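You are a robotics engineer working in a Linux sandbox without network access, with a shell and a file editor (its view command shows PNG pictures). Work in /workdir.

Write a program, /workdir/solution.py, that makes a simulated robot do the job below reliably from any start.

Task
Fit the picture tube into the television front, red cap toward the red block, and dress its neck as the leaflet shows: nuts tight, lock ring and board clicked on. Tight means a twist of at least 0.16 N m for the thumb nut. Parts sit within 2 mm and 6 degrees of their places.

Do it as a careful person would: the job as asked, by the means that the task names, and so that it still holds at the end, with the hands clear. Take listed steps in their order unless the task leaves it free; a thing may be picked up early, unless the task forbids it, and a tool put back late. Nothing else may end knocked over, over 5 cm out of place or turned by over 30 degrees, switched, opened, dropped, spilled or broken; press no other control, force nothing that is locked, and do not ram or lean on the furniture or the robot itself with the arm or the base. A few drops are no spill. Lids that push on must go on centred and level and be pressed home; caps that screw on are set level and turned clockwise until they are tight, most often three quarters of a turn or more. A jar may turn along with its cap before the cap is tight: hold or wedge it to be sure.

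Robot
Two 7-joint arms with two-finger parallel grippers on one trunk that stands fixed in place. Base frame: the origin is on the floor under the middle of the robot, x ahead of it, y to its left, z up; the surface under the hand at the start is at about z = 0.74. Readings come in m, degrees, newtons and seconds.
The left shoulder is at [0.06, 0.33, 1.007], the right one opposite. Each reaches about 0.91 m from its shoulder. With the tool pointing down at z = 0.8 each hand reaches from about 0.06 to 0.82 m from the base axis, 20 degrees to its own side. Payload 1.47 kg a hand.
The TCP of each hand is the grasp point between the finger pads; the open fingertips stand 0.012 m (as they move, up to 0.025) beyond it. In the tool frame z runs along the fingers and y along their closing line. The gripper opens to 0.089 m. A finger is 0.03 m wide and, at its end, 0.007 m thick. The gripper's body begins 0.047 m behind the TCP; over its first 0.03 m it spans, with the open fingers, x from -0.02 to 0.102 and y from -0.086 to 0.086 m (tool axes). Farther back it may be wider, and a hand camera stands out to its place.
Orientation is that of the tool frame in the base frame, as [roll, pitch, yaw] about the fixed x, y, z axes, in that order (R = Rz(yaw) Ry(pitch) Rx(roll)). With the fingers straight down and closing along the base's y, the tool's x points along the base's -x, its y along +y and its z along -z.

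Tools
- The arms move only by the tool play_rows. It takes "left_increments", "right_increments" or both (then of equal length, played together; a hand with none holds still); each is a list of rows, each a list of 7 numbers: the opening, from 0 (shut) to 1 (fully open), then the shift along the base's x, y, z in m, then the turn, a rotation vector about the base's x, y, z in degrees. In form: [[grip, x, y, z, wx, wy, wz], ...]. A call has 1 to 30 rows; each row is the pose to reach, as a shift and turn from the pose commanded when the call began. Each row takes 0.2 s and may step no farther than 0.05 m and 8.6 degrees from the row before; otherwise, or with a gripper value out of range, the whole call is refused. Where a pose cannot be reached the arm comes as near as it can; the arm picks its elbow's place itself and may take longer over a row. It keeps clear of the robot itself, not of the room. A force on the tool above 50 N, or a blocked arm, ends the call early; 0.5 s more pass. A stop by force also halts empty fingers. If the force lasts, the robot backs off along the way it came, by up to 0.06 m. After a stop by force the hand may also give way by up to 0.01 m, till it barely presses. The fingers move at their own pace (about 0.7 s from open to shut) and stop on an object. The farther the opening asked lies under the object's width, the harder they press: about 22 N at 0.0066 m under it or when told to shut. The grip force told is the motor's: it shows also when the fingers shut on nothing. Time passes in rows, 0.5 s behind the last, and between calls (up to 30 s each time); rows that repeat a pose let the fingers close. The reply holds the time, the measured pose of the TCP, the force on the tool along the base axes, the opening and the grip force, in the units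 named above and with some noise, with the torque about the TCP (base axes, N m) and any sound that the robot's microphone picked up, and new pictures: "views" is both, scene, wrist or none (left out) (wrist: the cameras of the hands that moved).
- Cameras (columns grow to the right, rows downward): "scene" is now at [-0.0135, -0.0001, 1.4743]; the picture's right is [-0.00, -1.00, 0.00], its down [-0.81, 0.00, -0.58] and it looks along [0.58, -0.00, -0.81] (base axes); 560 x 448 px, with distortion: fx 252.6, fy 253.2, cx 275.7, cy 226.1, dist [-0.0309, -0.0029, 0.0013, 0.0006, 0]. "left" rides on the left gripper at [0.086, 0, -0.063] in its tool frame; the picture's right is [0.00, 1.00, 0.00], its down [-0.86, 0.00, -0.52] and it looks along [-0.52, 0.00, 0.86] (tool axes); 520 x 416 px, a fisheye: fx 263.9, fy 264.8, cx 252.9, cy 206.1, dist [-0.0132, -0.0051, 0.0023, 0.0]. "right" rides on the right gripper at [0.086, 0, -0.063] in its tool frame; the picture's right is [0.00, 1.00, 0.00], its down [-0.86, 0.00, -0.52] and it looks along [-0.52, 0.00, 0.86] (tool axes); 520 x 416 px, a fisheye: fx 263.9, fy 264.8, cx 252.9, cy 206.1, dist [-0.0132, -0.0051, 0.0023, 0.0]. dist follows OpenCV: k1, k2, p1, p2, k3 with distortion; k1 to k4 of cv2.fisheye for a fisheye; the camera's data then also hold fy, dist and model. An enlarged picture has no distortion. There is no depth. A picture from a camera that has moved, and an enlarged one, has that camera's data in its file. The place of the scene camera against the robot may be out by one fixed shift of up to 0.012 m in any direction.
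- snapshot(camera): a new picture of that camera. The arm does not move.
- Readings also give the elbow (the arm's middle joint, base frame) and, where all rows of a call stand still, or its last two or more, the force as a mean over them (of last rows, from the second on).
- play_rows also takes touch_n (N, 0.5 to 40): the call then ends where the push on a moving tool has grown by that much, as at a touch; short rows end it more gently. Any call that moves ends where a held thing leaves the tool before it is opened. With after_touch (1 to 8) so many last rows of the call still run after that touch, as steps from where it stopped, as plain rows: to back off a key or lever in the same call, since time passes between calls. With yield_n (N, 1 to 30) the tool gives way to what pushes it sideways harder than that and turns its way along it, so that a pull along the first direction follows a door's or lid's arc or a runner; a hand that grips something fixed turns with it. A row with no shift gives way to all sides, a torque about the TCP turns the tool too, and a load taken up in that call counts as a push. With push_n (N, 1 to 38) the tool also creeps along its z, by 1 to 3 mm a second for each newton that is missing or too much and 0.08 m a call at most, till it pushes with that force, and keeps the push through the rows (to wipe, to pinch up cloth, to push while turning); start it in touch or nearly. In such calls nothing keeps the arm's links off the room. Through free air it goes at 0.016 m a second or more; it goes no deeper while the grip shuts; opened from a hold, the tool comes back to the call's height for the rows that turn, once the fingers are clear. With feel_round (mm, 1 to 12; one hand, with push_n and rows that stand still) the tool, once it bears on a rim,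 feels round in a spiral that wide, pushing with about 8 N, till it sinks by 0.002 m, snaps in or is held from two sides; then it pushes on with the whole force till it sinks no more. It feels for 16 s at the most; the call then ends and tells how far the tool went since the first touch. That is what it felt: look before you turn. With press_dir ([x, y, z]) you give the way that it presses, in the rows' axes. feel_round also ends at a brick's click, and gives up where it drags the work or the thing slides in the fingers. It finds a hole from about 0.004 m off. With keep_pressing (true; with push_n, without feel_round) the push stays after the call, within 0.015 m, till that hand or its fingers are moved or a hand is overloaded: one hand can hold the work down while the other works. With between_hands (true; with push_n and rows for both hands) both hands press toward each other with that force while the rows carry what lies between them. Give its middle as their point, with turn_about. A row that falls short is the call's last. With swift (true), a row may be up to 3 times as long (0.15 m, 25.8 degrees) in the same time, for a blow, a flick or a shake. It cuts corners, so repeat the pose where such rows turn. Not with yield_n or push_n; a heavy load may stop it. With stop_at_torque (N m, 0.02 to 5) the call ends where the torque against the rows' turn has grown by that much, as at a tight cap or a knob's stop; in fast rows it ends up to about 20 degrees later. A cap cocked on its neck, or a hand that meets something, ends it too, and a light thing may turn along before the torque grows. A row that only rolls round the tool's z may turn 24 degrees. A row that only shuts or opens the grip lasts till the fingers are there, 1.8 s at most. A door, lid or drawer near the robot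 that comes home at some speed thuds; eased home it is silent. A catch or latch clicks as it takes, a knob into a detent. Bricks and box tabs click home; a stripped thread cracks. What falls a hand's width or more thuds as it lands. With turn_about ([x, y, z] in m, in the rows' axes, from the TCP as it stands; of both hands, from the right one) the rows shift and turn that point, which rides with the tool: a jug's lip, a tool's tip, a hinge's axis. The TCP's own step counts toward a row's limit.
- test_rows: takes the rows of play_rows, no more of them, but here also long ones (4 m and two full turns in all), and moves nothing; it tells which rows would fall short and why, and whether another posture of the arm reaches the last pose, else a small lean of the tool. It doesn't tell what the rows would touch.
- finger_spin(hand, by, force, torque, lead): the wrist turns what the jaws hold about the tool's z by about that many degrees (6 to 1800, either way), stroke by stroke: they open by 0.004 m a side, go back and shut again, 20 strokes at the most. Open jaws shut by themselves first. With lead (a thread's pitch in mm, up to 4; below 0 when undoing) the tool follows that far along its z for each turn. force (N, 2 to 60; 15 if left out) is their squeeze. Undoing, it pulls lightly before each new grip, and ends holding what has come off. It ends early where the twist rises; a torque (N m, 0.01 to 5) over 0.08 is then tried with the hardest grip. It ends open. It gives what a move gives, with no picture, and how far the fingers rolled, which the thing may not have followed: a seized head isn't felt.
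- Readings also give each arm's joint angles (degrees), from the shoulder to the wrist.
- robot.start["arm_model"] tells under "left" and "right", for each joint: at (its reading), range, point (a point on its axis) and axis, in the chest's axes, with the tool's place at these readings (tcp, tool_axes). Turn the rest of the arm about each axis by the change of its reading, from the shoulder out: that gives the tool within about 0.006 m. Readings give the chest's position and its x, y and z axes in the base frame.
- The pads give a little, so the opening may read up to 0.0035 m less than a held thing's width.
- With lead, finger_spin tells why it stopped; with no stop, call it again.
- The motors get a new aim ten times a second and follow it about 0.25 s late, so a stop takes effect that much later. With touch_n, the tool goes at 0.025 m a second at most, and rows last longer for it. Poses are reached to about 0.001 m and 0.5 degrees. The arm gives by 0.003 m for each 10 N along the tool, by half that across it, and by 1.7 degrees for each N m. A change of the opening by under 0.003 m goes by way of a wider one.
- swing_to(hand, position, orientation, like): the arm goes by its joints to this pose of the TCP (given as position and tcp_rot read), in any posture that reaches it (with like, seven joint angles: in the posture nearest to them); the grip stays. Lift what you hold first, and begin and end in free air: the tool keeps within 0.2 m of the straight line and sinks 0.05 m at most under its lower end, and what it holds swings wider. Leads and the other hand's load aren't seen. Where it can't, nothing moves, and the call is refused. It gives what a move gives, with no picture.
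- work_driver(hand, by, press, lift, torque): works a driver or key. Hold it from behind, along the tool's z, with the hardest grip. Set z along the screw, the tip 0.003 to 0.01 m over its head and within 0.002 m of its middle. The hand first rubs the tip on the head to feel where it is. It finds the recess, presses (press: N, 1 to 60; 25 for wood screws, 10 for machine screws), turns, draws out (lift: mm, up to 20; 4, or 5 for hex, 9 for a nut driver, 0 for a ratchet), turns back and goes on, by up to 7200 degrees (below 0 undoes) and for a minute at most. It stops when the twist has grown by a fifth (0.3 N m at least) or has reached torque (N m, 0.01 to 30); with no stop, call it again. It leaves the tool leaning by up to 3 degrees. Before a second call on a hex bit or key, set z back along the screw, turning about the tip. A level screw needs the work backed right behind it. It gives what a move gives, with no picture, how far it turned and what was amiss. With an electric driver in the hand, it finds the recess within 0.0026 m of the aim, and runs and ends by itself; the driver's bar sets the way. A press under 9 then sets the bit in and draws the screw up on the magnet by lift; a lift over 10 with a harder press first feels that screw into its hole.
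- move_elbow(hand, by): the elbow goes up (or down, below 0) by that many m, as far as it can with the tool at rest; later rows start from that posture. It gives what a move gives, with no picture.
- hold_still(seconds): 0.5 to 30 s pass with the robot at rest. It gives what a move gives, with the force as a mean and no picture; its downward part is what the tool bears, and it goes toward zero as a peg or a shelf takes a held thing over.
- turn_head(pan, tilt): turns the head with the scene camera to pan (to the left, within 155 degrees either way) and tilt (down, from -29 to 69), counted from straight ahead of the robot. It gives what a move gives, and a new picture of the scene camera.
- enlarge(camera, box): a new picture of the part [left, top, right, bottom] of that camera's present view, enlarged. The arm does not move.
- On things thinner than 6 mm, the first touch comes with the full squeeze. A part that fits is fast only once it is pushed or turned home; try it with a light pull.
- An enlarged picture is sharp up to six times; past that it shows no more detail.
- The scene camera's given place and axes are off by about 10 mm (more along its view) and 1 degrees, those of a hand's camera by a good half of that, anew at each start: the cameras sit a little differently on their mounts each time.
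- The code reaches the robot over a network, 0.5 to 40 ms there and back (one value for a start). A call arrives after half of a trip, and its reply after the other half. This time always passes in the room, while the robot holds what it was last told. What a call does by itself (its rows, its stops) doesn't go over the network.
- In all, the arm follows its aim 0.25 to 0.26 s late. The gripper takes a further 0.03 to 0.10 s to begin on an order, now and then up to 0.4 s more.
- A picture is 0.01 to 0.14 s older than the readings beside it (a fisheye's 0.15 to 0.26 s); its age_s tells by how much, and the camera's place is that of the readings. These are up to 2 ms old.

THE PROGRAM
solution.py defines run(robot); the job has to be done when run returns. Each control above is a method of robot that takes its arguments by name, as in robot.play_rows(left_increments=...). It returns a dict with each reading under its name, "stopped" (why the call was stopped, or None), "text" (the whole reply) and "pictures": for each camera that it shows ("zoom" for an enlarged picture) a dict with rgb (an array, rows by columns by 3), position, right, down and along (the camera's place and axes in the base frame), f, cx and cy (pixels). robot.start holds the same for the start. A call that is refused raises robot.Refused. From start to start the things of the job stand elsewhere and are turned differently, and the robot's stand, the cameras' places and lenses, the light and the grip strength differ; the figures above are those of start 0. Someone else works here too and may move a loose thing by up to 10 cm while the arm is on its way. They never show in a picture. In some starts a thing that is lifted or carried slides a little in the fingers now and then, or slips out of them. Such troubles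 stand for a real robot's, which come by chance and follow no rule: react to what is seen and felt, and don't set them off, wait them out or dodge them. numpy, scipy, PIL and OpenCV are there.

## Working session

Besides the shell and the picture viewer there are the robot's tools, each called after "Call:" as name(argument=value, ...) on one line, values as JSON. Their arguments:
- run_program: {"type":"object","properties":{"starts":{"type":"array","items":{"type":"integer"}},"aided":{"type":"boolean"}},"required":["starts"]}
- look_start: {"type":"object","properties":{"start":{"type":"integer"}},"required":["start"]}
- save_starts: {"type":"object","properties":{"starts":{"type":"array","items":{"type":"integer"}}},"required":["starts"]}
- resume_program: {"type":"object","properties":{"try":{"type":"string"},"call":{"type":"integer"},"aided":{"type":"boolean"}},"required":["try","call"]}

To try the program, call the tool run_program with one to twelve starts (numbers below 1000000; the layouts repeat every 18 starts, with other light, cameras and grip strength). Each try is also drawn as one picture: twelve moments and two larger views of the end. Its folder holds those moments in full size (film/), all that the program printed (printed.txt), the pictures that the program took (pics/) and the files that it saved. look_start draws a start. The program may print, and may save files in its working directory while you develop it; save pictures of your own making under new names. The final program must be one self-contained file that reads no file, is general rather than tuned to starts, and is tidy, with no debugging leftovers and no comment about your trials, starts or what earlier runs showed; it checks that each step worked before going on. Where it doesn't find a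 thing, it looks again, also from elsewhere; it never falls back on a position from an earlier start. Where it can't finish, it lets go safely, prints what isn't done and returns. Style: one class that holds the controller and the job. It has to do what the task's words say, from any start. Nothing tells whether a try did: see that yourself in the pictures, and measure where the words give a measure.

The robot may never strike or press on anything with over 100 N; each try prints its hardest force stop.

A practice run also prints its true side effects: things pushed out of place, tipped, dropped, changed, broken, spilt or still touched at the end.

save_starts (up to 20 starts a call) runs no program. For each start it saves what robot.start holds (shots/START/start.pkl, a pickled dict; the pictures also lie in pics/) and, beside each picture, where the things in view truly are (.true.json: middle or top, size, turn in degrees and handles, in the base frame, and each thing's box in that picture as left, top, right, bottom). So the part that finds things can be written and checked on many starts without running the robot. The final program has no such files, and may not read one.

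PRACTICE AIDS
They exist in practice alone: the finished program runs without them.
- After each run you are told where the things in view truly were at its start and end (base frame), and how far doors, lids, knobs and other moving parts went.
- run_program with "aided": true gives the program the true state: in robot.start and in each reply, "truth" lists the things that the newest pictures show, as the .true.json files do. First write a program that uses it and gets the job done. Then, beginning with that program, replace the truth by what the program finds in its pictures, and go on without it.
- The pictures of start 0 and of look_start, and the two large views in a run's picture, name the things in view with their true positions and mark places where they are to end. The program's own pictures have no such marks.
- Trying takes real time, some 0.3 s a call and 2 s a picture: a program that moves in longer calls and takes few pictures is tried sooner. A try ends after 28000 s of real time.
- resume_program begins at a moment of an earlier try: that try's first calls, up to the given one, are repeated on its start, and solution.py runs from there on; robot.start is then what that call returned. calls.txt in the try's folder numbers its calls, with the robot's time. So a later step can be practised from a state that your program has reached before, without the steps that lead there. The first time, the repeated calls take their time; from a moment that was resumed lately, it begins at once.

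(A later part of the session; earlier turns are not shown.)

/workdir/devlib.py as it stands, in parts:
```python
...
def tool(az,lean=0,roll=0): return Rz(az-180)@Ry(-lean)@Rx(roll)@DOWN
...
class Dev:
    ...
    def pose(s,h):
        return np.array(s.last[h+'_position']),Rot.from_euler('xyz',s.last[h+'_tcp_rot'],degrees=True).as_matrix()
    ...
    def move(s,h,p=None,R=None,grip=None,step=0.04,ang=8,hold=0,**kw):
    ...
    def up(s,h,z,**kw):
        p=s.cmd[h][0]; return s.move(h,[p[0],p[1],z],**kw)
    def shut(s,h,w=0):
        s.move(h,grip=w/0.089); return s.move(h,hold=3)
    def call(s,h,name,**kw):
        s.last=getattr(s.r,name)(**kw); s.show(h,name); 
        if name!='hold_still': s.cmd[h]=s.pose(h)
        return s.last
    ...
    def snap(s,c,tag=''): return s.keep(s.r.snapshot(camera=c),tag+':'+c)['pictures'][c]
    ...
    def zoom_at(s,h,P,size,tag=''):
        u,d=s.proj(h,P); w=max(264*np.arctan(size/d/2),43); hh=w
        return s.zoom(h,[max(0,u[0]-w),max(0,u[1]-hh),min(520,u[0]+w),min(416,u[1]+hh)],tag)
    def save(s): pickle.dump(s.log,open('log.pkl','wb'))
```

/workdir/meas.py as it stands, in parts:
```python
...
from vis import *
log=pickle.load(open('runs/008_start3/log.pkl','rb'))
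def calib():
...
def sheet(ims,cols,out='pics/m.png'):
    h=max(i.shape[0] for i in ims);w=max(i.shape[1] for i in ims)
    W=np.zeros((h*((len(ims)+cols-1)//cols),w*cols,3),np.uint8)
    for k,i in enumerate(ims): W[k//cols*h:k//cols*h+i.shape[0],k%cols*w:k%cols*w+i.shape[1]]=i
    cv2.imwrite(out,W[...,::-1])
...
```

View /workdir/pics/m.png

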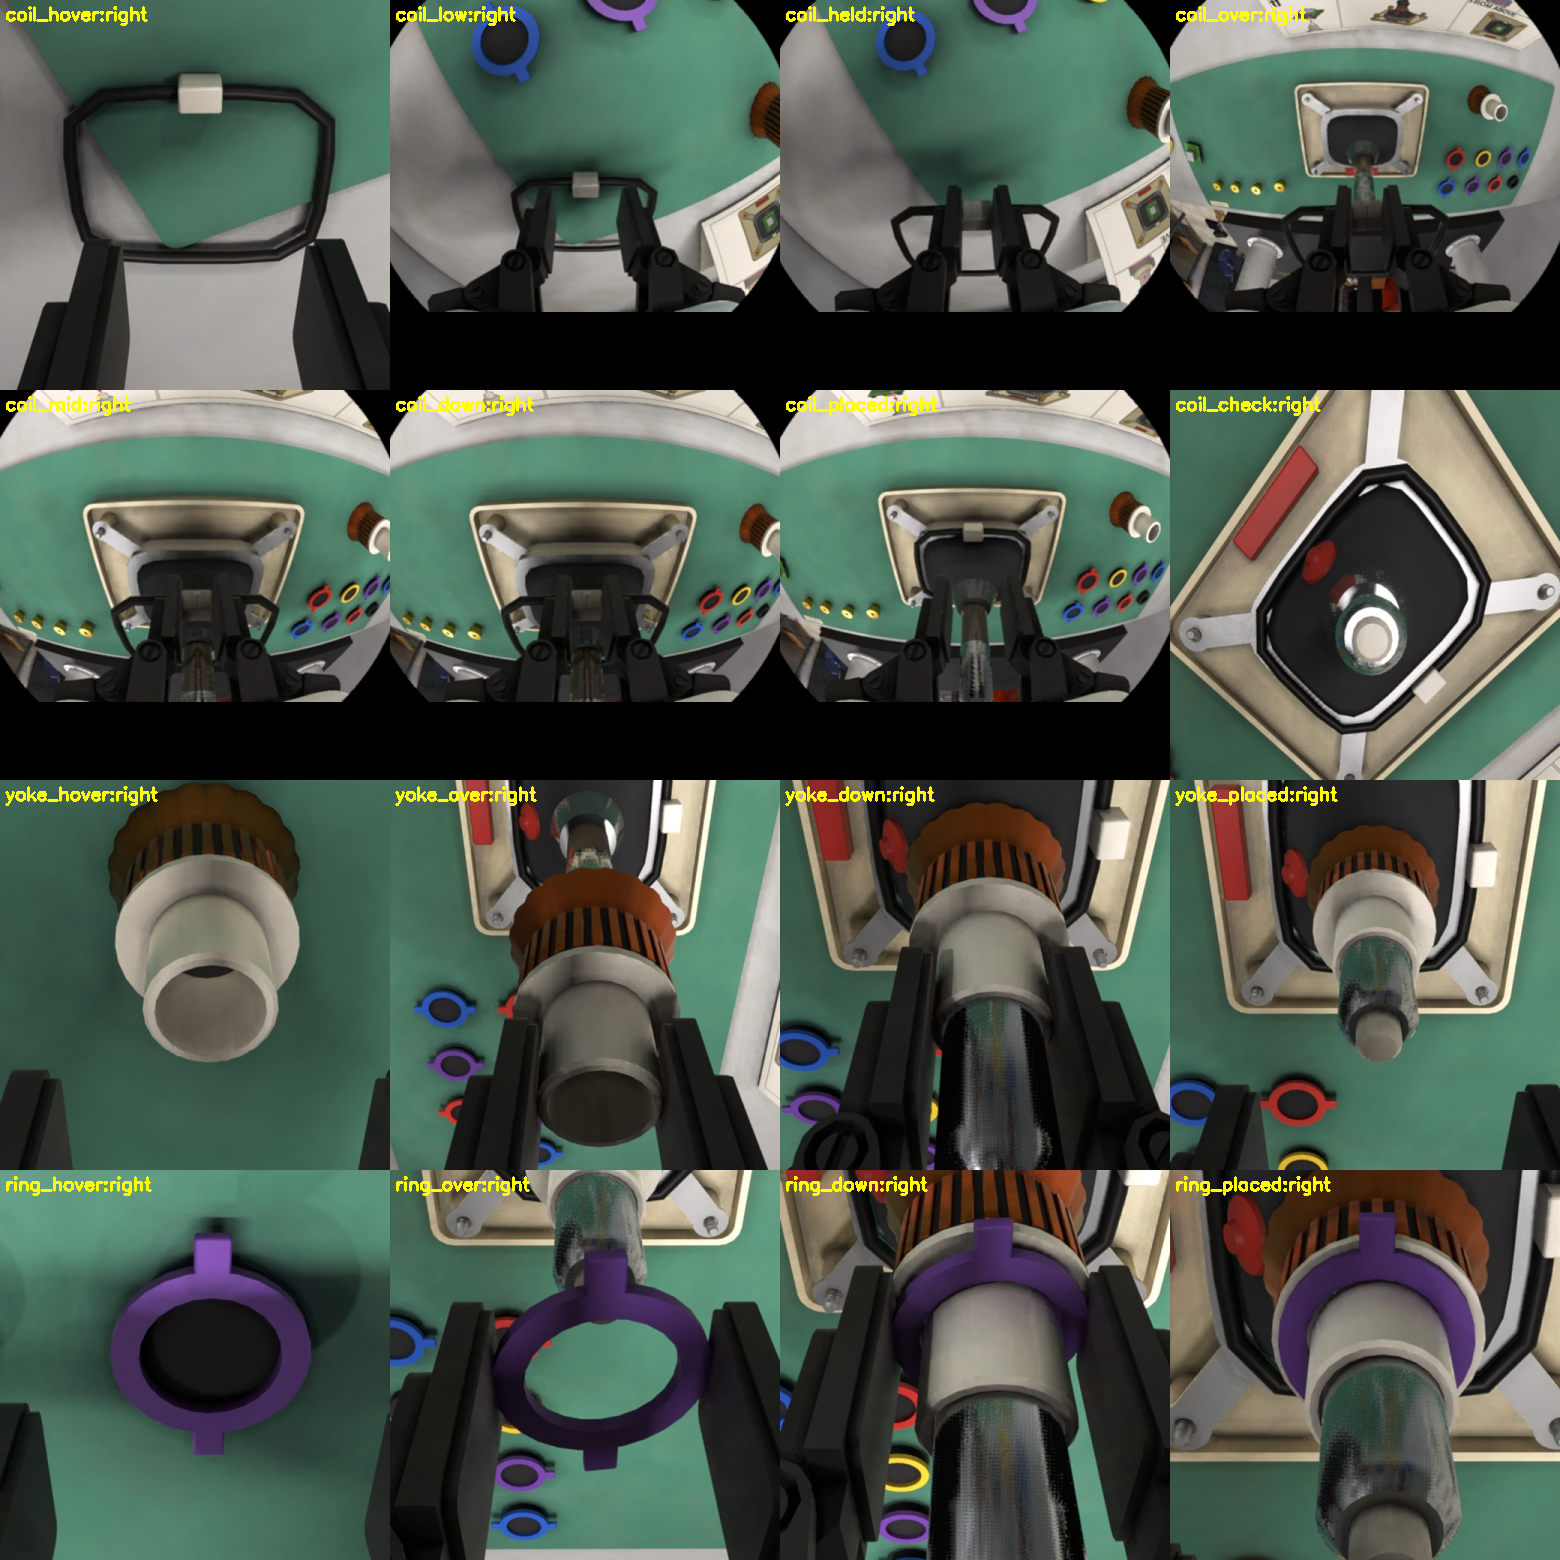

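View /workdir/pics/m2.png

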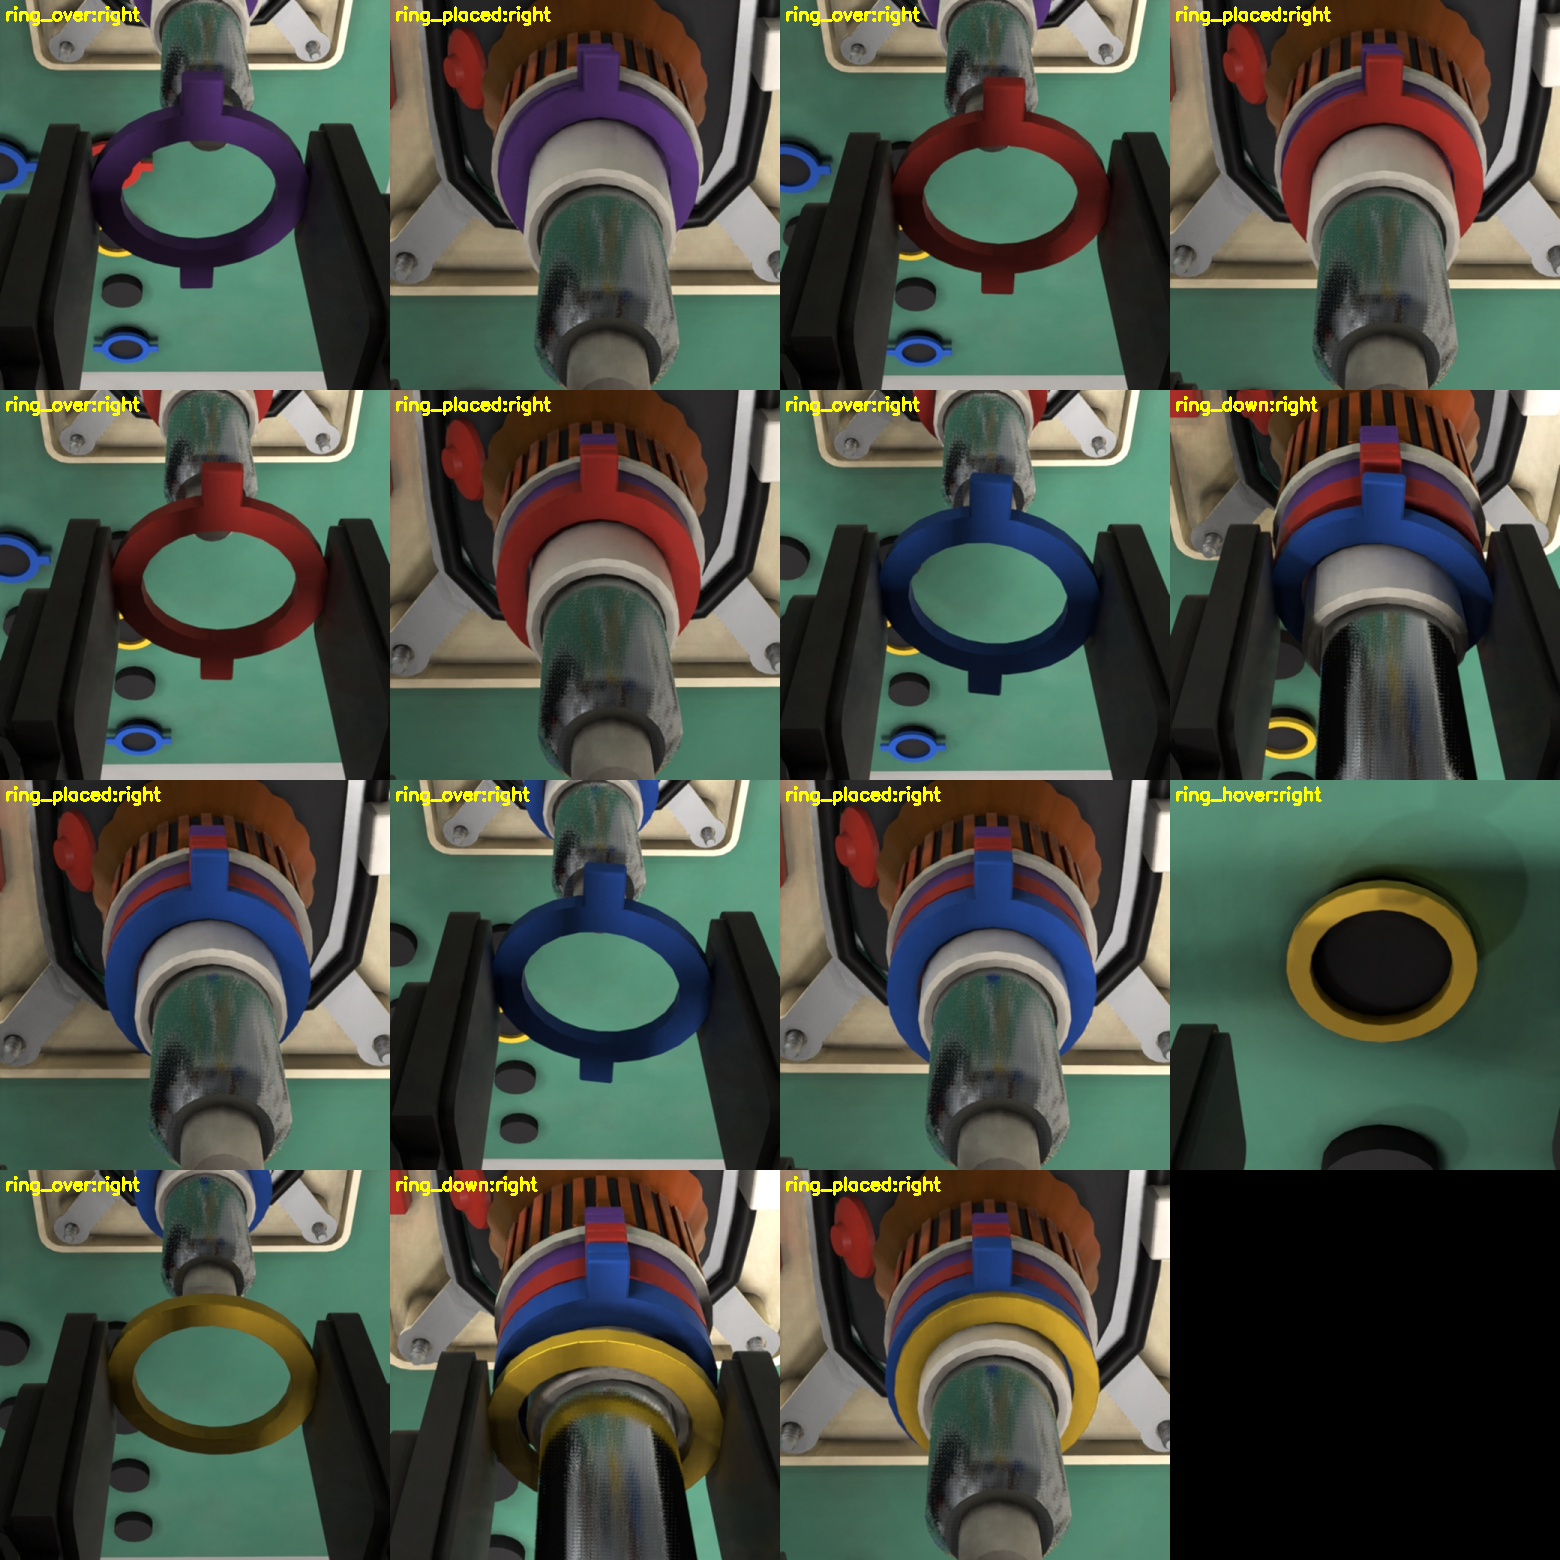

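```bash
cd /workdir; tail -1 runs/013_start3/calls.txt; cat > e.py <<'EOF'
def tr(robot,L,c=(0.465,0.015)):
    rep=robot.snapshot(camera=L)
    T=rep.get('truth'); T=T['things'] if isinstance(T,dict) else T
    print('   TRUTH',[(t['name'],t['centre'],t['yaw'],t['tilt'],t['foot_top_z']) for t in T if np.hypot(t['centre'][0]-c[0],t['centre'][1]-c[1])<0.03 and 'magnet' not in t['name']])
def run(robot):
    d=Dev(robot); L='left';H='right'
    N=np.array([0.4648,0.0155,0]); Z=np.array([0,0,1.])
    P=np.array([0.34,-0.38,0])
    d.move(H,P+Z*0.97,tool(0),grip=0.6); d.up(H,0.81,hold=3); d.zoom_at(H,P+Z*0.758,0.08,'lock_hover')
    d.up(H,0.7738,step=0.01,hold=2); d.shut(H); d.up(H,0.985); d.move(H,N+Z*0.985,tool(0),hold=4)
    d.zoom_at(H,N+Z*0.96,0.075,'lock_over')
    d.move(L,[0.465,0.25,0.93],tool(90,50),hold=3); d.snap(L,'side')
    d.zoom_at(L,N+Z*1.04,0.25,'gripper')
    d.move(L,[0.465,0.22,0.81],tool(90,45),hold=3); d.zoom_at(L,N+Z*0.79,0.15,'coil_side');
    d.up(H,0.93,step=0.004,touch_n=4); d.up(H,0.905,step=0.0015,touch_n=4); d.zoom_at(L,N+Z*0.89,0.07,'lock_side'); tr(robot,H)
    for f in (8,12,16,20,25,30):
        r=d.move(H,hold=5,push_n=f); print(r['text'].split('head pan')[1][:300])
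        if 'click' in r['text']: break
    d.zoom_at(L,N+Z*0.89,0.07,'lock_side'); tr(robot,H)
    d.cmd[H]=d.pose(H); d.up(H,d.cmd[H][0][2]+0.004,step=0.0007,touch_n=4); d.call(H,'hold_still',seconds=0.5); tr(robot,H)
    d.move(H,grip=0.55); d.up(H,0.97,hold=3); d.zoom_at(H,N+Z*0.875,0.08,'lock_placed')
    d.move(H,[0.33,-0.45,1.05],tool(90))
    d.up(L,0.95); B=np.array([0.4298,0.411,0])
    d.move(L,B+Z*0.95,tool(-103.4),grip=0.55); d.up(L,0.83,hold=3); d.zoom_at(L,B+Z*0.765,0.09,'board_hover')
    d.up(L,0.7875,step=0.01,hold=2); d.shut(L); d.up(L,1.0); d.move(L,N+Z*1.0,tool(0),hold=4); d.zoom_at(L,N+Z*0.965,0.1,'board_over')
    d.move(H,[0.465,-0.2,0.9],tool(-90,60),hold=3)
    d.up(L,0.955,step=0.0015,touch_n=4); d.zoom_at(H,N+Z*0.93,0.08,'board_side'); tr(robot,L)
    for f in (8,12,16,20,25,30):
        r=d.move(L,hold=5,push_n=f); print(r['text'].split('head pan')[1][:300])
        if 'click' in r['text']: break
    d.zoom_at(H,N+Z*0.93,0.08,'board_side')
    d.cmd[L]=d.pose(L); d.up(L,d.cmd[L][0][2]+0.004,step=0.0007,touch_n=4); d.call(L,'hold_still',seconds=0.5); tr(robot,L)
    d.move(L,grip=0.55); d.up(L,1.02,hold=3); d.zoom_at(L,N+Z*0.94,0.1,'board_placed')
    d.save()
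EOF
cat devlib.py e.py > solution.py
```

```text
181 277.7 s snapshot
```

Call:
resume_program(try="013_start3", call=181, aided=true)

```text
start 3: the program ran to its end; ended at 376 s after 63 calls; force stops 1, the hardest at 50 N; side effects: none; picture: runs/014_start3/film.png
truly, at the start (base frame, m): television front middle [0.465, 0.015, 0.764], turned -90.0 degrees; picture tube middle [0.485, 0.275, 0.839], turned -90.0 degrees; degaussing coil middle [0.567, -0.4, 0.755], turned 65.0 degrees; deflection yoke middle [0.535, -0.2, 0.781], turned -90.0 degrees; purple magnet ring middle [0.34, -0.24, 0.756], turned 0.0 degrees; purple magnet ring middle [0.415, -0.31, 0.756], turned 0.0 degrees; red magnet ring middle [0.415, -0.17, 0.756], turned 0.0 degrees; red magnet ring middle [0.34, -0.31, 0.756], turned 0.0 degrees; blue magnet ring middle [0.415, -0.38, 0.756], turned 0.0 degrees; blue magnet ring middle [0.34, -0.17, 0.756], turned 0.0 degrees; spacer ring middle [0.415, -0.24, 0.756], turned -90.0 degrees; thumb nut middle [0.34, 0.365, 0.757], turned -90.0 degrees; thumb nut middle [0.34, 0.305, 0.757], turned -90.0 degrees; thumb nut middle [0.34, 0.245, 0.757], turned -90.0 degrees; thumb nut middle [0.352, 0.183, 0.757], turned -63.0 degrees; lock ring middle [0.34, -0.38, 0.753], turned -90.0 degrees
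truly, at the end (base frame, m): television front middle [0.464, 0.014, 0.764], turned -89.0 degrees; picture tube middle [0.465, 0.013, 0.843], turned -89.0 degrees; degaussing coil middle [0.47, 0.013, 0.789], turned -89.0 degrees; deflection yoke middle [0.465, 0.014, 0.859], turned -89.0 degrees; purple magnet ring middle [0.465, 0.014, 0.866], turned 91.0 degrees; purple magnet ring middle [0.465, 0.014, 0.869], turned 91.0 degrees; red magnet ring middle [0.465, 0.014, 0.872], turned 91.0 degrees; red magnet ring middle [0.34, -0.31, 0.756], turned 0.0 degrees; blue magnet ring middle [0.415, -0.38, 0.756], turned 0.0 degrees; blue magnet ring middle [0.34, -0.17, 0.756], turned 0.0 degrees; spacer ring middle [0.415, -0.24, 0.756], turned -90.0 degrees; thumb nut middle [0.34, 0.365, 0.757], turned -90.0 degrees; thumb nut middle [0.34, 0.305, 0.757], turned -90.0 degrees; thumb nut middle [0.34, 0.245, 0.757], turned -90.0 degrees; thumb nut middle [0.352, 0.183, 0.757], turned -63.0 degrees; lock ring middle [0.465, 0.013, 0.894], turned -89.0 degrees
9 None {'stops so far': '1, the hardest at 50 N'}
, tilt: [-0.2, 54.7]
stops so far: 1, the hardest at 50 N
SHORT
err [-1.  -1.9 -8.8] t 362.8 left [0.4649, 0.0134, 0.9664] [179.6, -0.1, 0.1] J7 40.9 F [-4.06, -0.53, 7.32] M [-0.08, 0.26, -0.01] w 0.0261 25.4 None {'heard': 'snap', 'stops so far': '1, the hardest at 50 N'}
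, tilt: [-0.2, 54.7]
heard: snap
stops so far: 1, the hardest at 50 N
err [0.1 0.  0. ] t 364.5 left [0.465, 0.0134, 0.9664] [179.6, -0.1, 0.1] J7 40.9 F [-6.61, 1.79, 15.15] M [-0.04, 0.28, -0.05] w 0.0261 25.9 None {'stops so far': '1, the hardest at 50 N'}
, tilt: [-0.2, 54.7]
stops so far: 1, the hardest at 50 N
err [ 0.3 -0.1  0. ] t 366.2 left [0.4652, 0.0133, 0.9664] [179.7, -0.2, 0.1] J7 41.0 F [-7.53, 2.75, 19.18] M [0.07, 0.32, -0.01] w 0.0261 26.1 None {'stops so far': '1, the hardest at 50 N'}
, tilt: [-0.2, 54.7]
stops so far: 1, the hardest at 50 N
err [ 0.6 -0.1 -0.4] t 367.9 left [0.4655, 0.0133, 0.966] [179.7, -0.4, 0.1] J7 41.1 F [-8.31, 4.08, 23.78] M [0.14, 0.29, -0.01] w 0.0261 26.0 None {'stops so far': '1, the hardest at 50 N'}
, tilt: [-0.2, 54.7]
stops so far: 1, the hardest at 50 N
err [ 0.6 -0.2 -0.5] t 369.6 left [0.4655, 0.0132, 0.9659] [179.7, -0.7, 0.1] J7 41.3 F [-9.96, 5.6, 28.66] M [0.18, 0.25, -0.02] w 0.0261 25.9 None {'stops so far': '1, the hardest at 50 N'}
, tilt: [-0.2, 54.7]
stops so far: 1, the hardest at 50 N
err [ 0.1  0.  -4. ] t 371.3 left [0.4656, 0.0132, 0.9659] [179.7, -0.7, 0.1] J7 41.2 F [-8.1, 3.0, 21.8] M [0.16, 0.1, -0.03] w 0.0261 26.2 None {'stops so far': '1, the hardest at 50 N'}
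hold_still t 372.3 left [0.4656, 0.0132, 0.9659] [179.7, -0.7, 0.1] J7 41.2 F [-7.35, 3.42, 22.35] M [0.13, 0.12, 0.0] w 0.0261 26.1 None {'stops so far': '1, the hardest at 50 N'}
   TRUTH [('television front', [0.464, 0.014, 0.764], -89.0, 0, [0.747, 0.782]), ('picture tube', [0.466, 0.013, 0.843], -89.0, 0, [0.751, 0.936]), ('degaussing coil', [0.47, 0.013, 0.789], -89.0, 0, [0.78, 0.799]), ('deflection yoke', [0.466, 0.014, 0.859], -89.0, 0, [0.825, 0.893]), ('lock ring', [0.466, 0.013, 0.894], -89.0, 0, [0.887, 0.9])]
err [-0.2  0.3 -4.2] t 374.1 left [0.4653, 0.0135, 0.9657] [179.7, -0.7, 0.1] J7 41.2 F [-0.38, -0.31, 0.57] M [0.0, 0.0, 0.03] w 0.0489 0.3 None {'stops so far': '1, the hardest at 50 N'}
SHORT
err [  1.1   4.  -17.6] t 375.6 left [0.4666, 0.0172, 1.0024] [179.7, -0.2, 0.1] J7 39.9 F [0.06, -0.22, 0.68] M [0.01, -0.02, 0.0] w 0.0489 0.0 None {'stops so far': '1, the hardest at 50 N'}
```

```bash
cd /workdir; cat > view.py <<'EOF'
import pickle,numpy as np,cv2,sys
from meas import sheet
log=pickle.load(open(sys.argv[1]+'/log.pkl','rb'))
W=int(sys.argv[2]) if len(sys.argv)>2 else 390
ims=[]
for l in log:
    im=np.array(l['pic']['rgb']).copy(); im=cv2.resize(im,(W,int(W*im.shape[0]/im.shape[1])),interpolation=cv2.INTER_AREA); cv2.putText(im,l['tag'],(5,20),0,0.6,(255,255,0),2); ims.append(im)
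c=1560//W
sheet(ims[:c*c],c)
if len(ims)>c*c: sheet(ims[c*c:2*c*c],c,'pics/m2.png')
EOF
python view.py runs/014_start3; sed -e 's/ None {}//' -e 's/the force on the tool changed by.*/TOUCH/' runs/014_start3/printed.txt | cut -c1-520 | tail -62
```

```text
, tilt: [-0.2, 54.7]
stops so far: 1, the hardest at 50 N
err [0.1 0.  0. ] t 310.1 right [0.465, 0.0151, 0.9155] [-179.9, -0.2, 0.3] J7 30.7 F [-4.51, -3.63, 11.5] M [-0.09, 0.11, -0.03] w 0.038 25.7 None {'stops so far': '1, the hardest at 50 N'}
, tilt: [-0.2, 54.7]
stops so far: 1, the hardest at 50 N
err [1.1 0.6 0. ] t 311.8 right [0.466, 0.0157, 0.9155] [-179.9, -0.3, 0.3] J7 30.7 F [-5.03, -3.95, 15.36] M [-0.25, 0.11, 0.04] w 0.038 25.3 None {'stops so far': '1, the hardest at 50 N'}
, tilt: [-0.2, 54.7]
stops so far: 1, the hardest at 50 N
err [ 1.1  0.6 -0.1] t 313.5 right [0.466, 0.0157, 0.9154] [-179.8, -0.3, 0.2] J7 30.7 F [-5.22, -3.8, 19.37] M [-0.22, 0.13, -0.04] w 0.038 25.4 None {'stops so far': '1, the hardest at 50 N'}
, tilt: [-0.2, 54.7]
stops so far: 1, the hardest at 50 N
err [ 1.2  0.6 -0.1] t 315.2 right [0.4661, 0.0157, 0.9154] [-179.8, -0.4, 0.2] J7 30.8 F [-7.52, -5.55, 24.25] M [-0.27, 0.19, -0.05] w 0.038 25.9 None {'stops so far': '1, the hardest at 50 N'}
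, tilt: [-0.2, 54.7]
stops so far: 1, the hardest at 50 N
err [ 1.6  0.9 -0.2] t 316.9 right [0.4665, 0.016, 0.9153] [-179.7, -0.4, 0.2] J7 30.7 F [-9.78, -7.12, 29.67] M [-0.27, 0.23, -0.03] w 0.038 26.4 None {'stops so far': '1, the hardest at 50 N'}
, tilt: [-0.2, 54.7]
stops so far: 1, the hardest at 50 N
   TRUTH [('television front', [0.465, 0.015, 0.764], -90.0, 0, [0.747, 0.782]), ('picture tube', [0.466, 0.016, 0.843], -90.0, 0, [0.751, 0.936]), ('degaussing coil', [0.471, 0.017, 0.789], -90.0, 0, [0.78, 0.799]), ('deflection yoke', [0.466, 0.016, 0.859], -90.0, 0, [0.825, 0.893]), ('lock ring', [0.466, 0.016, 0.894], -90.0, 0, [0.887, 0.9])]
err [ 0.  0. -4.] t 318.7 right [0.4665, 0.016, 0.9153] [-179.7, -0.4, 0.2] J7 30.8 F [-5.7, -4.3, 23.3] M [-0.24, 0.18, 0.01] w 0.038 25.7 None {'stops so far': '1, the hardest at 50 N'}
hold_still t 319.7 right [0.4665, 0.016, 0.9153] [-179.7, -0.4, 0.2] J7 30.8 F [-5.38, -4.42, 23.5] M [-0.21, 0.15, -0.04] w 0.038 25.3 None {'stops so far': '1, the hardest at 50 N'}
   TRUTH [('television front', [0.465, 0.015, 0.764], -90.0, 0, [0.747, 0.782]), ('picture tube', [0.467, 0.016, 0.843], -90.0, 0, [0.751, 0.936]), ('degaussing coil', [0.471, 0.017, 0.789], -90.0, 0, [0.78, 0.799]), ('deflection yoke', [0.466, 0.016, 0.859], -90.0, 0, [0.825, 0.893]), ('lock ring', [0.467, 0.016, 0.894], -90.0, 0, [0.887, 0.9])]
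err [ 0.7 -0.1 -4. ] t 321.0 right [0.4672, 0.0159, 0.9153] [-179.7, -0.4, 0.1] J7 30.9 F [-0.45, 0.31, 0.47] M [0.0, -0.01, 0.0] w 0.0491 0.0 None {'stops so far': '1, the hardest at 50 N'}
SHORT
err [ -1.6  -2.4 -18.1] t 322.5 right [0.4649, 0.0136, 0.9519] [179.9, 0.0, 0.2] J7 32.5 F [-0.27, -0.26, 0.19] M [-0.01, 0.02, -0.03] w 0.0491 0.3 None {'stops so far': '1, the hardest at 50 N'}
err [ 1.2 -0.5  0. ] t 326.4 right [0.3312, -0.4505, 1.05] [-179.7, -0.1, 89.9] J7 -65.3 F [0.3, -0.8, 0.6] M [-0.01, 0.0, 0.02] w 0.0491 0.1 None {'stops so far': '1, the hardest at 50 N'}
err [1.2 0.6 0.6] t 327.7 left [0.4662, 0.2206, 0.9506] [-180.0, 44.8, 90.2] J7 58.1 F [-0.6, -0.8, -0.1] M [0.02, -0.02, 0.0] w 0.0886 0.0 None {'stops so far': '1, the hardest at 50 N'}
err [ 1.2  0.1 -1.2] t 334.8 left [0.431, 0.4111, 0.9488] [180.0, -0.1, -103.4] J7 -112.3 F [0.7, -0.1, -0.3] M [0.01, 0.03, 0.03] w 0.0485 0.1 None {'stops so far': '1, the hardest at 50 N'}
err [ 1.9  0.  -1.5] t 336.5 left [0.4317, 0.411, 0.8285] [-180.0, -0.1, -103.3] J7 -114.8 F [0.34, 0.23, -0.06] M [-0.01, -0.04, 0.01] w 0.0485 0.0 None {'stops so far': '1, the hardest at 50 N'}
err [ 0.8  0.2 -1.2] t 338.4 left [0.4306, 0.4112, 0.7863] [-180.0, -0.1, -103.4] J7 -117.3 F [0.2, 0.26, -0.41] M [0.02, -0.01, -0.02] w 0.0485 0.1 None {'stops so far': '1, the hardest at 50 N'}
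err [ 0.8  0.1 -1.1] t 339.6 left [0.4306, 0.4111, 0.7864] [-180.0, -0.1, -103.4] J7 -117.2 F [-0.07, 0.34, -0.02] M [0.01, 0.02, 0.02] w 0.0261 25.6 None {'stops so far': '1, the hardest at 50 N'}
err [ 0.8  0.1 -1.1] t 340.9 left [0.4306, 0.4111, 0.7864] [-180.0, -0.1, -103.4] J7 -117.3 F [-0.19, -0.08, 0.39] M [0.02, 0.01, -0.02] w 0.0261 26.5 None {'stops so far': '1, the hardest at 50 N'}
err [ 0.8  0.3 -3.2] t 342.6 left [0.4306, 0.4113, 0.9968] [179.9, -0.1, -103.4] J7 -111.9 F [0.1, -0.2, -1.7] M [0.0, 0.01, 0.01] w 0.0261 25.8 None {'stops so far': '1, the hardest at 50 N'}
err [ 0.7 -1.9 -0.8] t 346.5 left [0.4655, 0.0136, 0.9992] [-180.0, -0.1, -0.3] J7 40.4 F [0.13, 0.05, -0.1] M [0.02, 0.03, 0.01] w 0.0261 25.7 None {'stops so far': '1, the hardest at 50 N'}
err [-0.3 -0.1  0. ] t 354.9 right [0.4647, -0.2001, 0.9] [-179.9, 59.8, -90.0] J7 36.5 F [0.0, -0.04, -0.09] M [-0.04, 0.01, 0.01] w 0.0491 0.1 None {'stops so far': '1, the hardest at 50 N'}
err [ 1.1 -0.2 20.2] t 359.3 left [0.4659, 0.0153, 0.9752] [-180.0, -0.1, 0.2] J7 40.9 F [1.3, -0.7, 0.7] M [-0.03, 0.02, 0.01] w 0.0261 25.6 stopped in row 20 (left hand): TOUCH
   TRUTH [('television front', [0.464, 0.014, 0.764], -89.0, 0, [0.747, 0.782]), ('picture tube', [0.464, 0.013, 0.843], -89.0, 0, [0.751, 0.936]), ('degaussing coil', [0.469, 0.013, 0.789], -89.0, 0, [0.78, 0.799]), ('deflection yoke', [0.464, 0.013, 0.859], -89.0, 0, [0.825, 0.893]), ('lock ring', [0.464, 0.013, 0.894], -89.0, 0, [0.887, 0.9])]
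err [ 0.3 -0.5 -0.1] t 361.1 left [0.4662, 0.0148, 0.9751] [179.9, -0.2, 0.2] J7 40.9 F [-1.98, 1.51, 7.2] M [-0.13, 0.13, -0.03] w 0.0261 25.9 None {'stops so far': '1, the hardest at 50 N'}
, tilt: [-0.2, 54.7]
stops so far: 1, the hardest at 50 N
SHORT
err [-1.  -1.9 -8.8] t 362.8 left [0.4649, 0.0134, 0.9664] [179.6, -0.1, 0.1] J7 40.9 F [-4.06, -0.53, 7.32] M [-0.08, 0.26, -0.01] w 0.0261 25.4 None {'heard': 'snap', 'stops so far': '1, the hardest at 50 N'}
, tilt: [-0.2, 54.7]
heard: snap
stops so far: 1, the hardest at 50 N
err [0.1 0.  0. ] t 364.5 left [0.465, 0.0134, 0.9664] [179.6, -0.1, 0.1] J7 40.9 F [-6.61, 1.79, 15.15] M [-0.04, 0.28, -0.05] w 0.0261 25.9 None {'stops so far': '1, the hardest at 50 N'}
, tilt: [-0.2, 54.7]
stops so far: 1, the hardest at 50 N
err [ 0.3 -0.1  0. ] t 366.2 left [0.4652, 0.0133, 0.9664] [179.7, -0.2, 0.1] J7 41.0 F [-7.53, 2.75, 19.18] M [0.07, 0.32, -0.01] w 0.0261 26.1 None {'stops so far': '1, the hardest at 50 N'}
, tilt: [-0.2, 54.7]
stops so far: 1, the hardest at 50 N
err [ 0.6 -0.1 -0.4] t 367.9 left [0.4655, 0.0133, 0.966] [179.7, -0.4, 0.1] J7 41.1 F [-8.31, 4.08, 23.78] M [0.14, 0.29, -0.01] w 0.0261 26.0 None {'stops so far': '1, the hardest at 50 N'}
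, tilt: [-0.2, 54.7]
stops so far: 1, the hardest at 50 N
err [ 0.6 -0.2 -0.5] t 369.6 left [0.4655, 0.0132, 0.9659] [179.7, -0.7, 0.1] J7 41.3 F [-9.96, 5.6, 28.66] M [0.18, 0.25, -0.02] w 0.0261 25.9 None {'stops so far': '1, the hardest at 50 N'}
, tilt: [-0.2, 54.7]
stops so far: 1, the hardest at 50 N
err [ 0.1  0.  -4. ] t 371.3 left [0.4656, 0.0132, 0.9659] [179.7, -0.7, 0.1] J7 41.2 F [-8.1, 3.0, 21.8] M [0.16, 0.1, -0.03] w 0.0261 26.2 None {'stops so far': '1, the hardest at 50 N'}
hold_still t 372.3 left [0.4656, 0.0132, 0.9659] [179.7, -0.7, 0.1] J7 41.2 F [-7.35, 3.42, 22.35] M [0.13, 0.12, 0.0] w 0.0261 26.1 None {'stops so far': '1, the hardest at 50 N'}
   TRUTH [('television front', [0.464, 0.014, 0.764], -89.0, 0, [0.747, 0.782]), ('picture tube', [0.466, 0.013, 0.843], -89.0, 0, [0.751, 0.936]), ('degaussing coil', [0.47, 0.013, 0.789], -89.0, 0, [0.78, 0.799]), ('deflection yoke', [0.466, 0.014, 0.859], -89.0, 0, [0.825, 0.893]), ('lock ring', [0.466, 0.013, 0.894], -89.0, 0, [0.887, 0.9])]
err [-0.2  0.3 -4.2] t 374.1 left [0.4653, 0.0135, 0.9657] [179.7, -0.7, 0.1] J7 41.2 F [-0.38, -0.31, 0.57] M [0.0, 0.0, 0.03] w 0.0489 0.3 None {'stops so far': '1, the hardest at 50 N'}
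SHORT
err [  1.1   4.  -17.6] t 375.6 left [0.4666, 0.0172, 1.0024] [179.7, -0.2, 0.1] J7 39.9 F [0.06, -0.22, 0.68] M [0.01, -0.02, 0.0] w 0.0489 0.0 None {'stops so far': '1, the hardest at 50 N'}
```

View /workdir/pics/m.png

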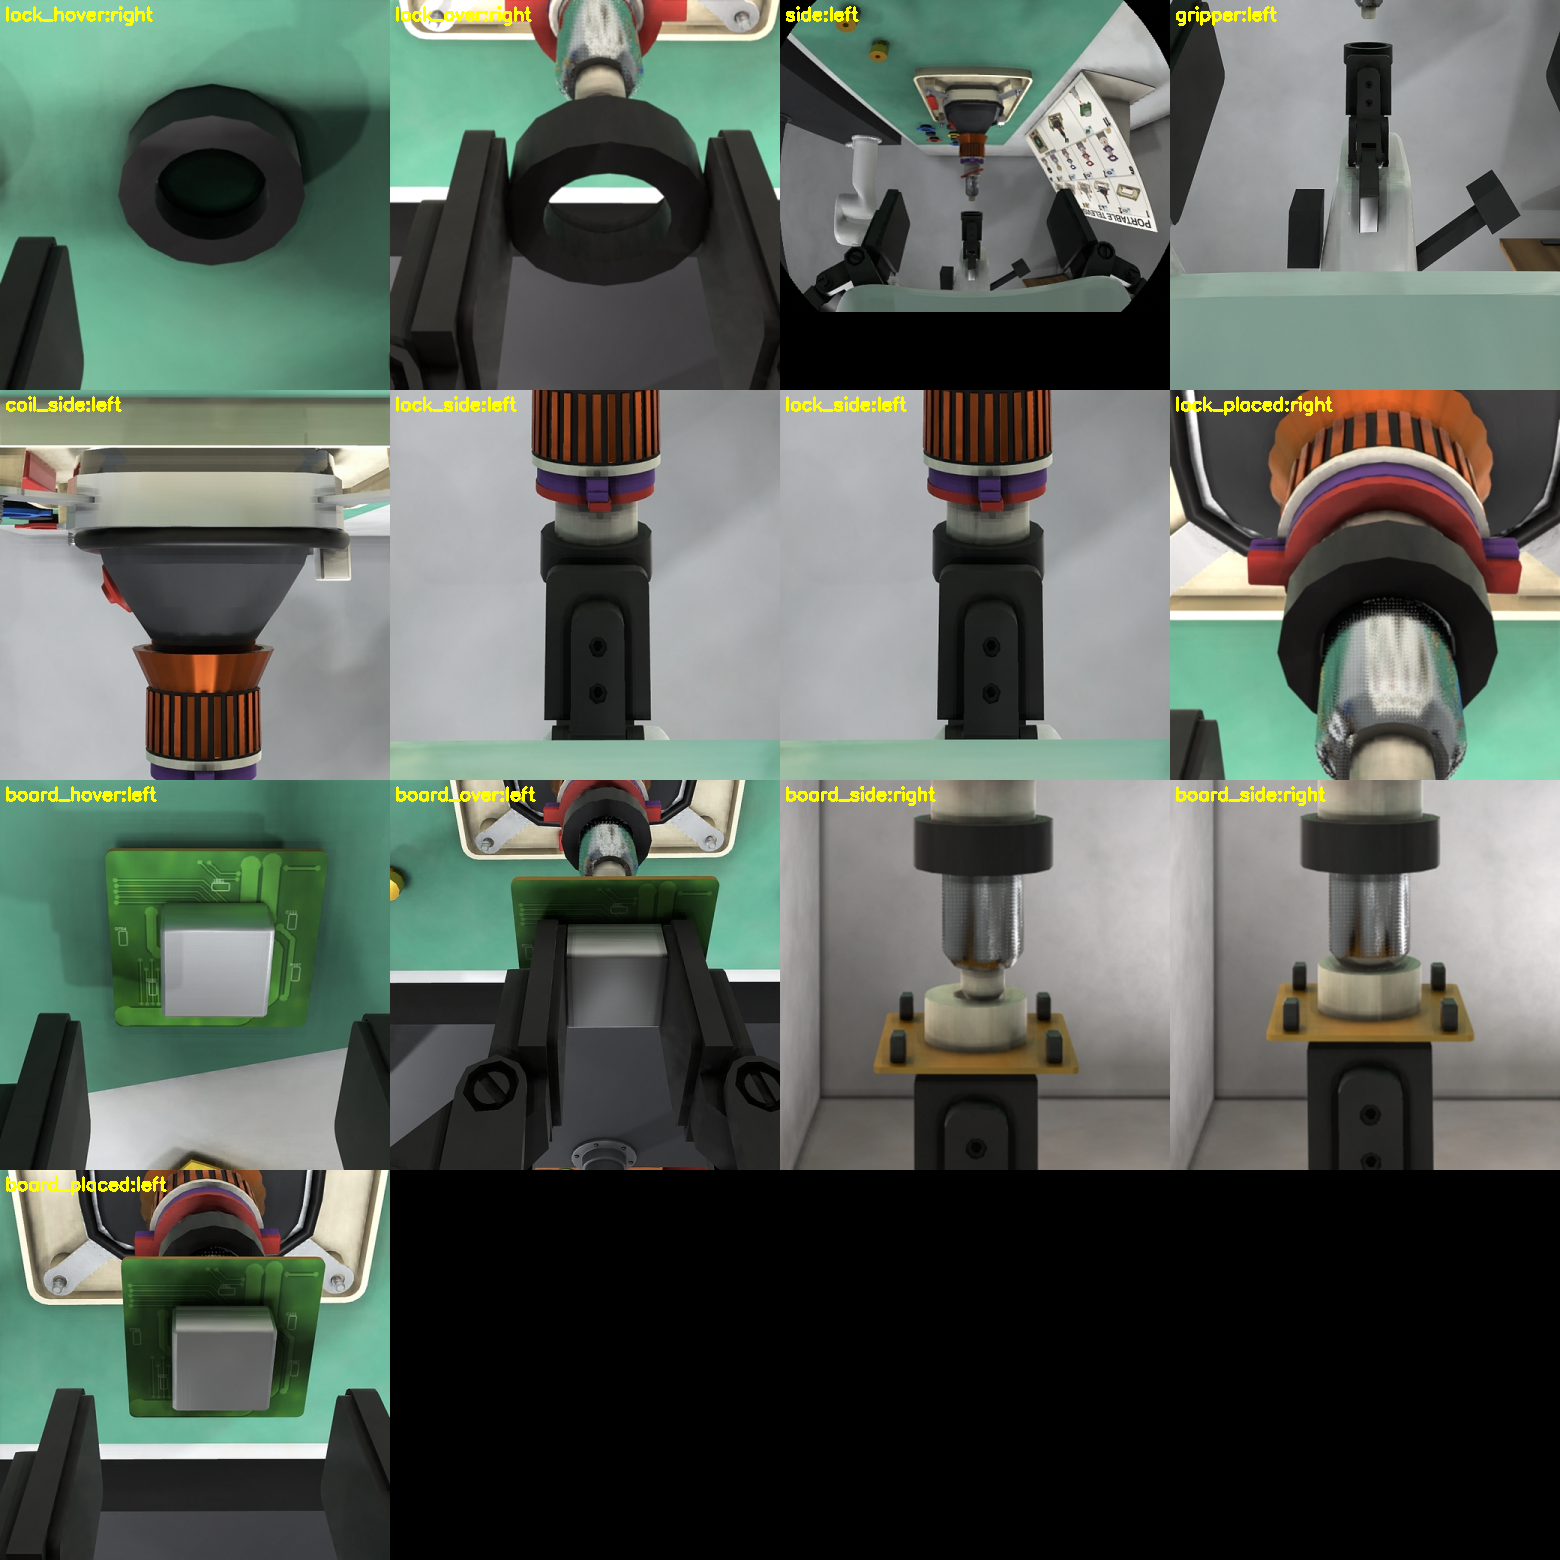

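```bash
cd /workdir; sed -e 's/ None {.stops so far.*//' -e 's/the force on the tool changed by.*/TOUCH/' runs/014_start3/printed.txt | cut -c1-330 | head -22; diff <(cut -d' ' -f1,2,4 runs/013_start3/calls.txt) <(cut -d' ' -f1,2,4 runs/014_start3/calls.txt) | head -30
```

```text
err [-1.  -0.7  1.5] t 278.2 right [0.339, -0.3807, 0.9715] [-179.7, -0.4, 0.2] J7 24.8 F [0.2, 0.0, -0.1] M [-0.01, -0.03, -0.01] w 0.0533 0.1
err [ 0.1 -4.2  0.1] t 280.1 right [0.3401, -0.3842, 0.8101] [-179.9, -0.2, 0.2] J7 28.5 F [0.44, -0.02, -0.05] M [0.0, 0.03, -0.02] w 0.0533 0.0
err [ 0.  -1.7  1. ] t 281.9 right [0.34, -0.3817, 0.7748] [-179.9, -0.2, 0.2] J7 30.9 F [0.04, -0.06, -0.49] M [-0.02, 0.01, 0.01] w 0.0533 0.1
err [-0.1 -1.6  1.5] t 283.5 right [0.3399, -0.3816, 0.7753] [180.0, -0.1, 0.3] J7 30.8 F [-0.24, 0.12, 0.67] M [-0.01, 0.0, -0.03] w 0.038 25.9
err [-0.1 -1.6  1.5] t 284.8 right [0.3399, -0.3816, 0.7753] [180.0, -0.1, 0.3] J7 30.8 F [-0.06, -0.1, 0.16] M [-0.03, 0.01, 0.0] w 0.038 26.3
err [-0.3 -1.  -0.3] t 286.5 right [0.3397, -0.381, 0.9847] [180.0, -0.1, 0.3] J7 24.1 F [-0.2, 0.6, -0.2] M [-0.01, -0.05, 0.0] w 0.038 25.8
err [ 0.2 -0.4 -0.7] t 290.0 right [0.465, 0.0151, 0.9843] [180.0, -0.1, 0.3] J7 33.4 F [0.27, 0.28, -0.15] M [0.0, 0.02, 0.03] w 0.038 25.2
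err [ 0.2 -0.1 -0.4] t 297.4 left [0.4652, 0.2499, 0.9296] [-179.7, 50.0, 90.4] J7 49.6 F [0.1, -0.32, -0.13] M [0.0, 0.01, 0.04] w 0.0886 0.0
err [ 0.9 -0.6 -0.6] t 300.1 left [0.4659, 0.2194, 0.8094] [179.9, 44.9, 90.0] J7 39.1 F [-0.04, -0.01, -0.16] M [-0.01, -0.01, 0.0] w 0.0886 0.0
err [-0.1 -0.3  1.1] t 303.5 right [0.4647, 0.0152, 0.9311] [180.0, -0.1, 0.3] J7 31.3 F [0.2, 0.8, -0.1] M [-0.02, 0.0, 0.02] w 0.038 25.5
err [ 0.1 -0.4 10.5] t 306.7 right [0.4649, 0.0151, 0.9155] [-179.9, -0.2, 0.3] J7 30.7 F [0.3, 0.5, 0.2] M [-0.02, 0.01, 0.02] w 0.038 25.6 stopped in row 13 (right hand): TOUCH
   TRUTH [('television front', [0.465, 0.015, 0.764], -90.0, 0, [0.747, 0.782]), ('picture tube', [0.465, 0.015, 0.843], -90.0, 0, [0.751, 0.936]), ('degaussing coil', [0.47, 0.016, 0.789], -90.0, 0, [0.78, 0.799]), ('deflection yoke', [0.465, 0.015, 0.859], -90.0, 0, [0.825, 0.893]), ('lock ring', [0.465, 0.015, 0.894], -90.0, 
err [0. 0. 0.] t 308.4 right [0.4649, 0.0151, 0.9155] [-179.9, -0.2, 0.3] J7 30.7 F [-2.67, -2.33, 7.44] M [-0.07, 0.06, 0.04] w 0.038 25.9
, tilt: [-0.2, 54.7]
stops so far: 1, the hardest at 50 N
err [0.1 0.  0. ] t 310.1 right [0.465, 0.0151, 0.9155] [-179.9, -0.2, 0.3] J7 30.7 F [-4.51, -3.63, 11.5] M [-0.09, 0.11, -0.03] w 0.038 25.7
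, tilt: [-0.2, 54.7]
stops so far: 1, the hardest at 50 N
err [1.1 0.6 0. ] t 311.8 right [0.466, 0.0157, 0.9155] [-179.9, -0.3, 0.3] J7 30.7 F [-5.03, -3.95, 15.36] M [-0.25, 0.11, 0.04] w 0.038 25.3
, tilt: [-0.2, 54.7]
stops so far: 1, the hardest at 50 N
err [ 1.1  0.6 -0.1] t 313.5 right [0.466, 0.0157, 0.9154] [-179.8, -0.3, 0.2] J7 30.7 F [-5.22, -3.8, 19.37] M [-0.22, 0.13, -0.04] w 0.038 25.4
81,83c81,83
< 81 117.0 play_rows
< 82 118.6 play_rows
< 83 119.9 play_rows
---
> 81 117.1 play_rows
> 82 118.5 play_rows
> 83 119.8 play_rows
85c85
< 85 125.2 play_rows
---
> 85 125.1 play_rows
88,90c88,90
< 88 132.1 play_rows
< 89 133.1 hold_still
< 90 133.1 enlarge
---
> 88 132.0 play_rows
> 89 133.0 hold_still
> 90 133.0 enlarge
92,94c92,94
< 92 135.8 play_rows
< 93 135.8 enlarge
< 94 138.7 play_rows
---
> 92 135.7 play_rows
> 93 135.7 enlarge
> 94 138.6 play_rows
97,181c97,244
< 97 143.9 play_rows
```

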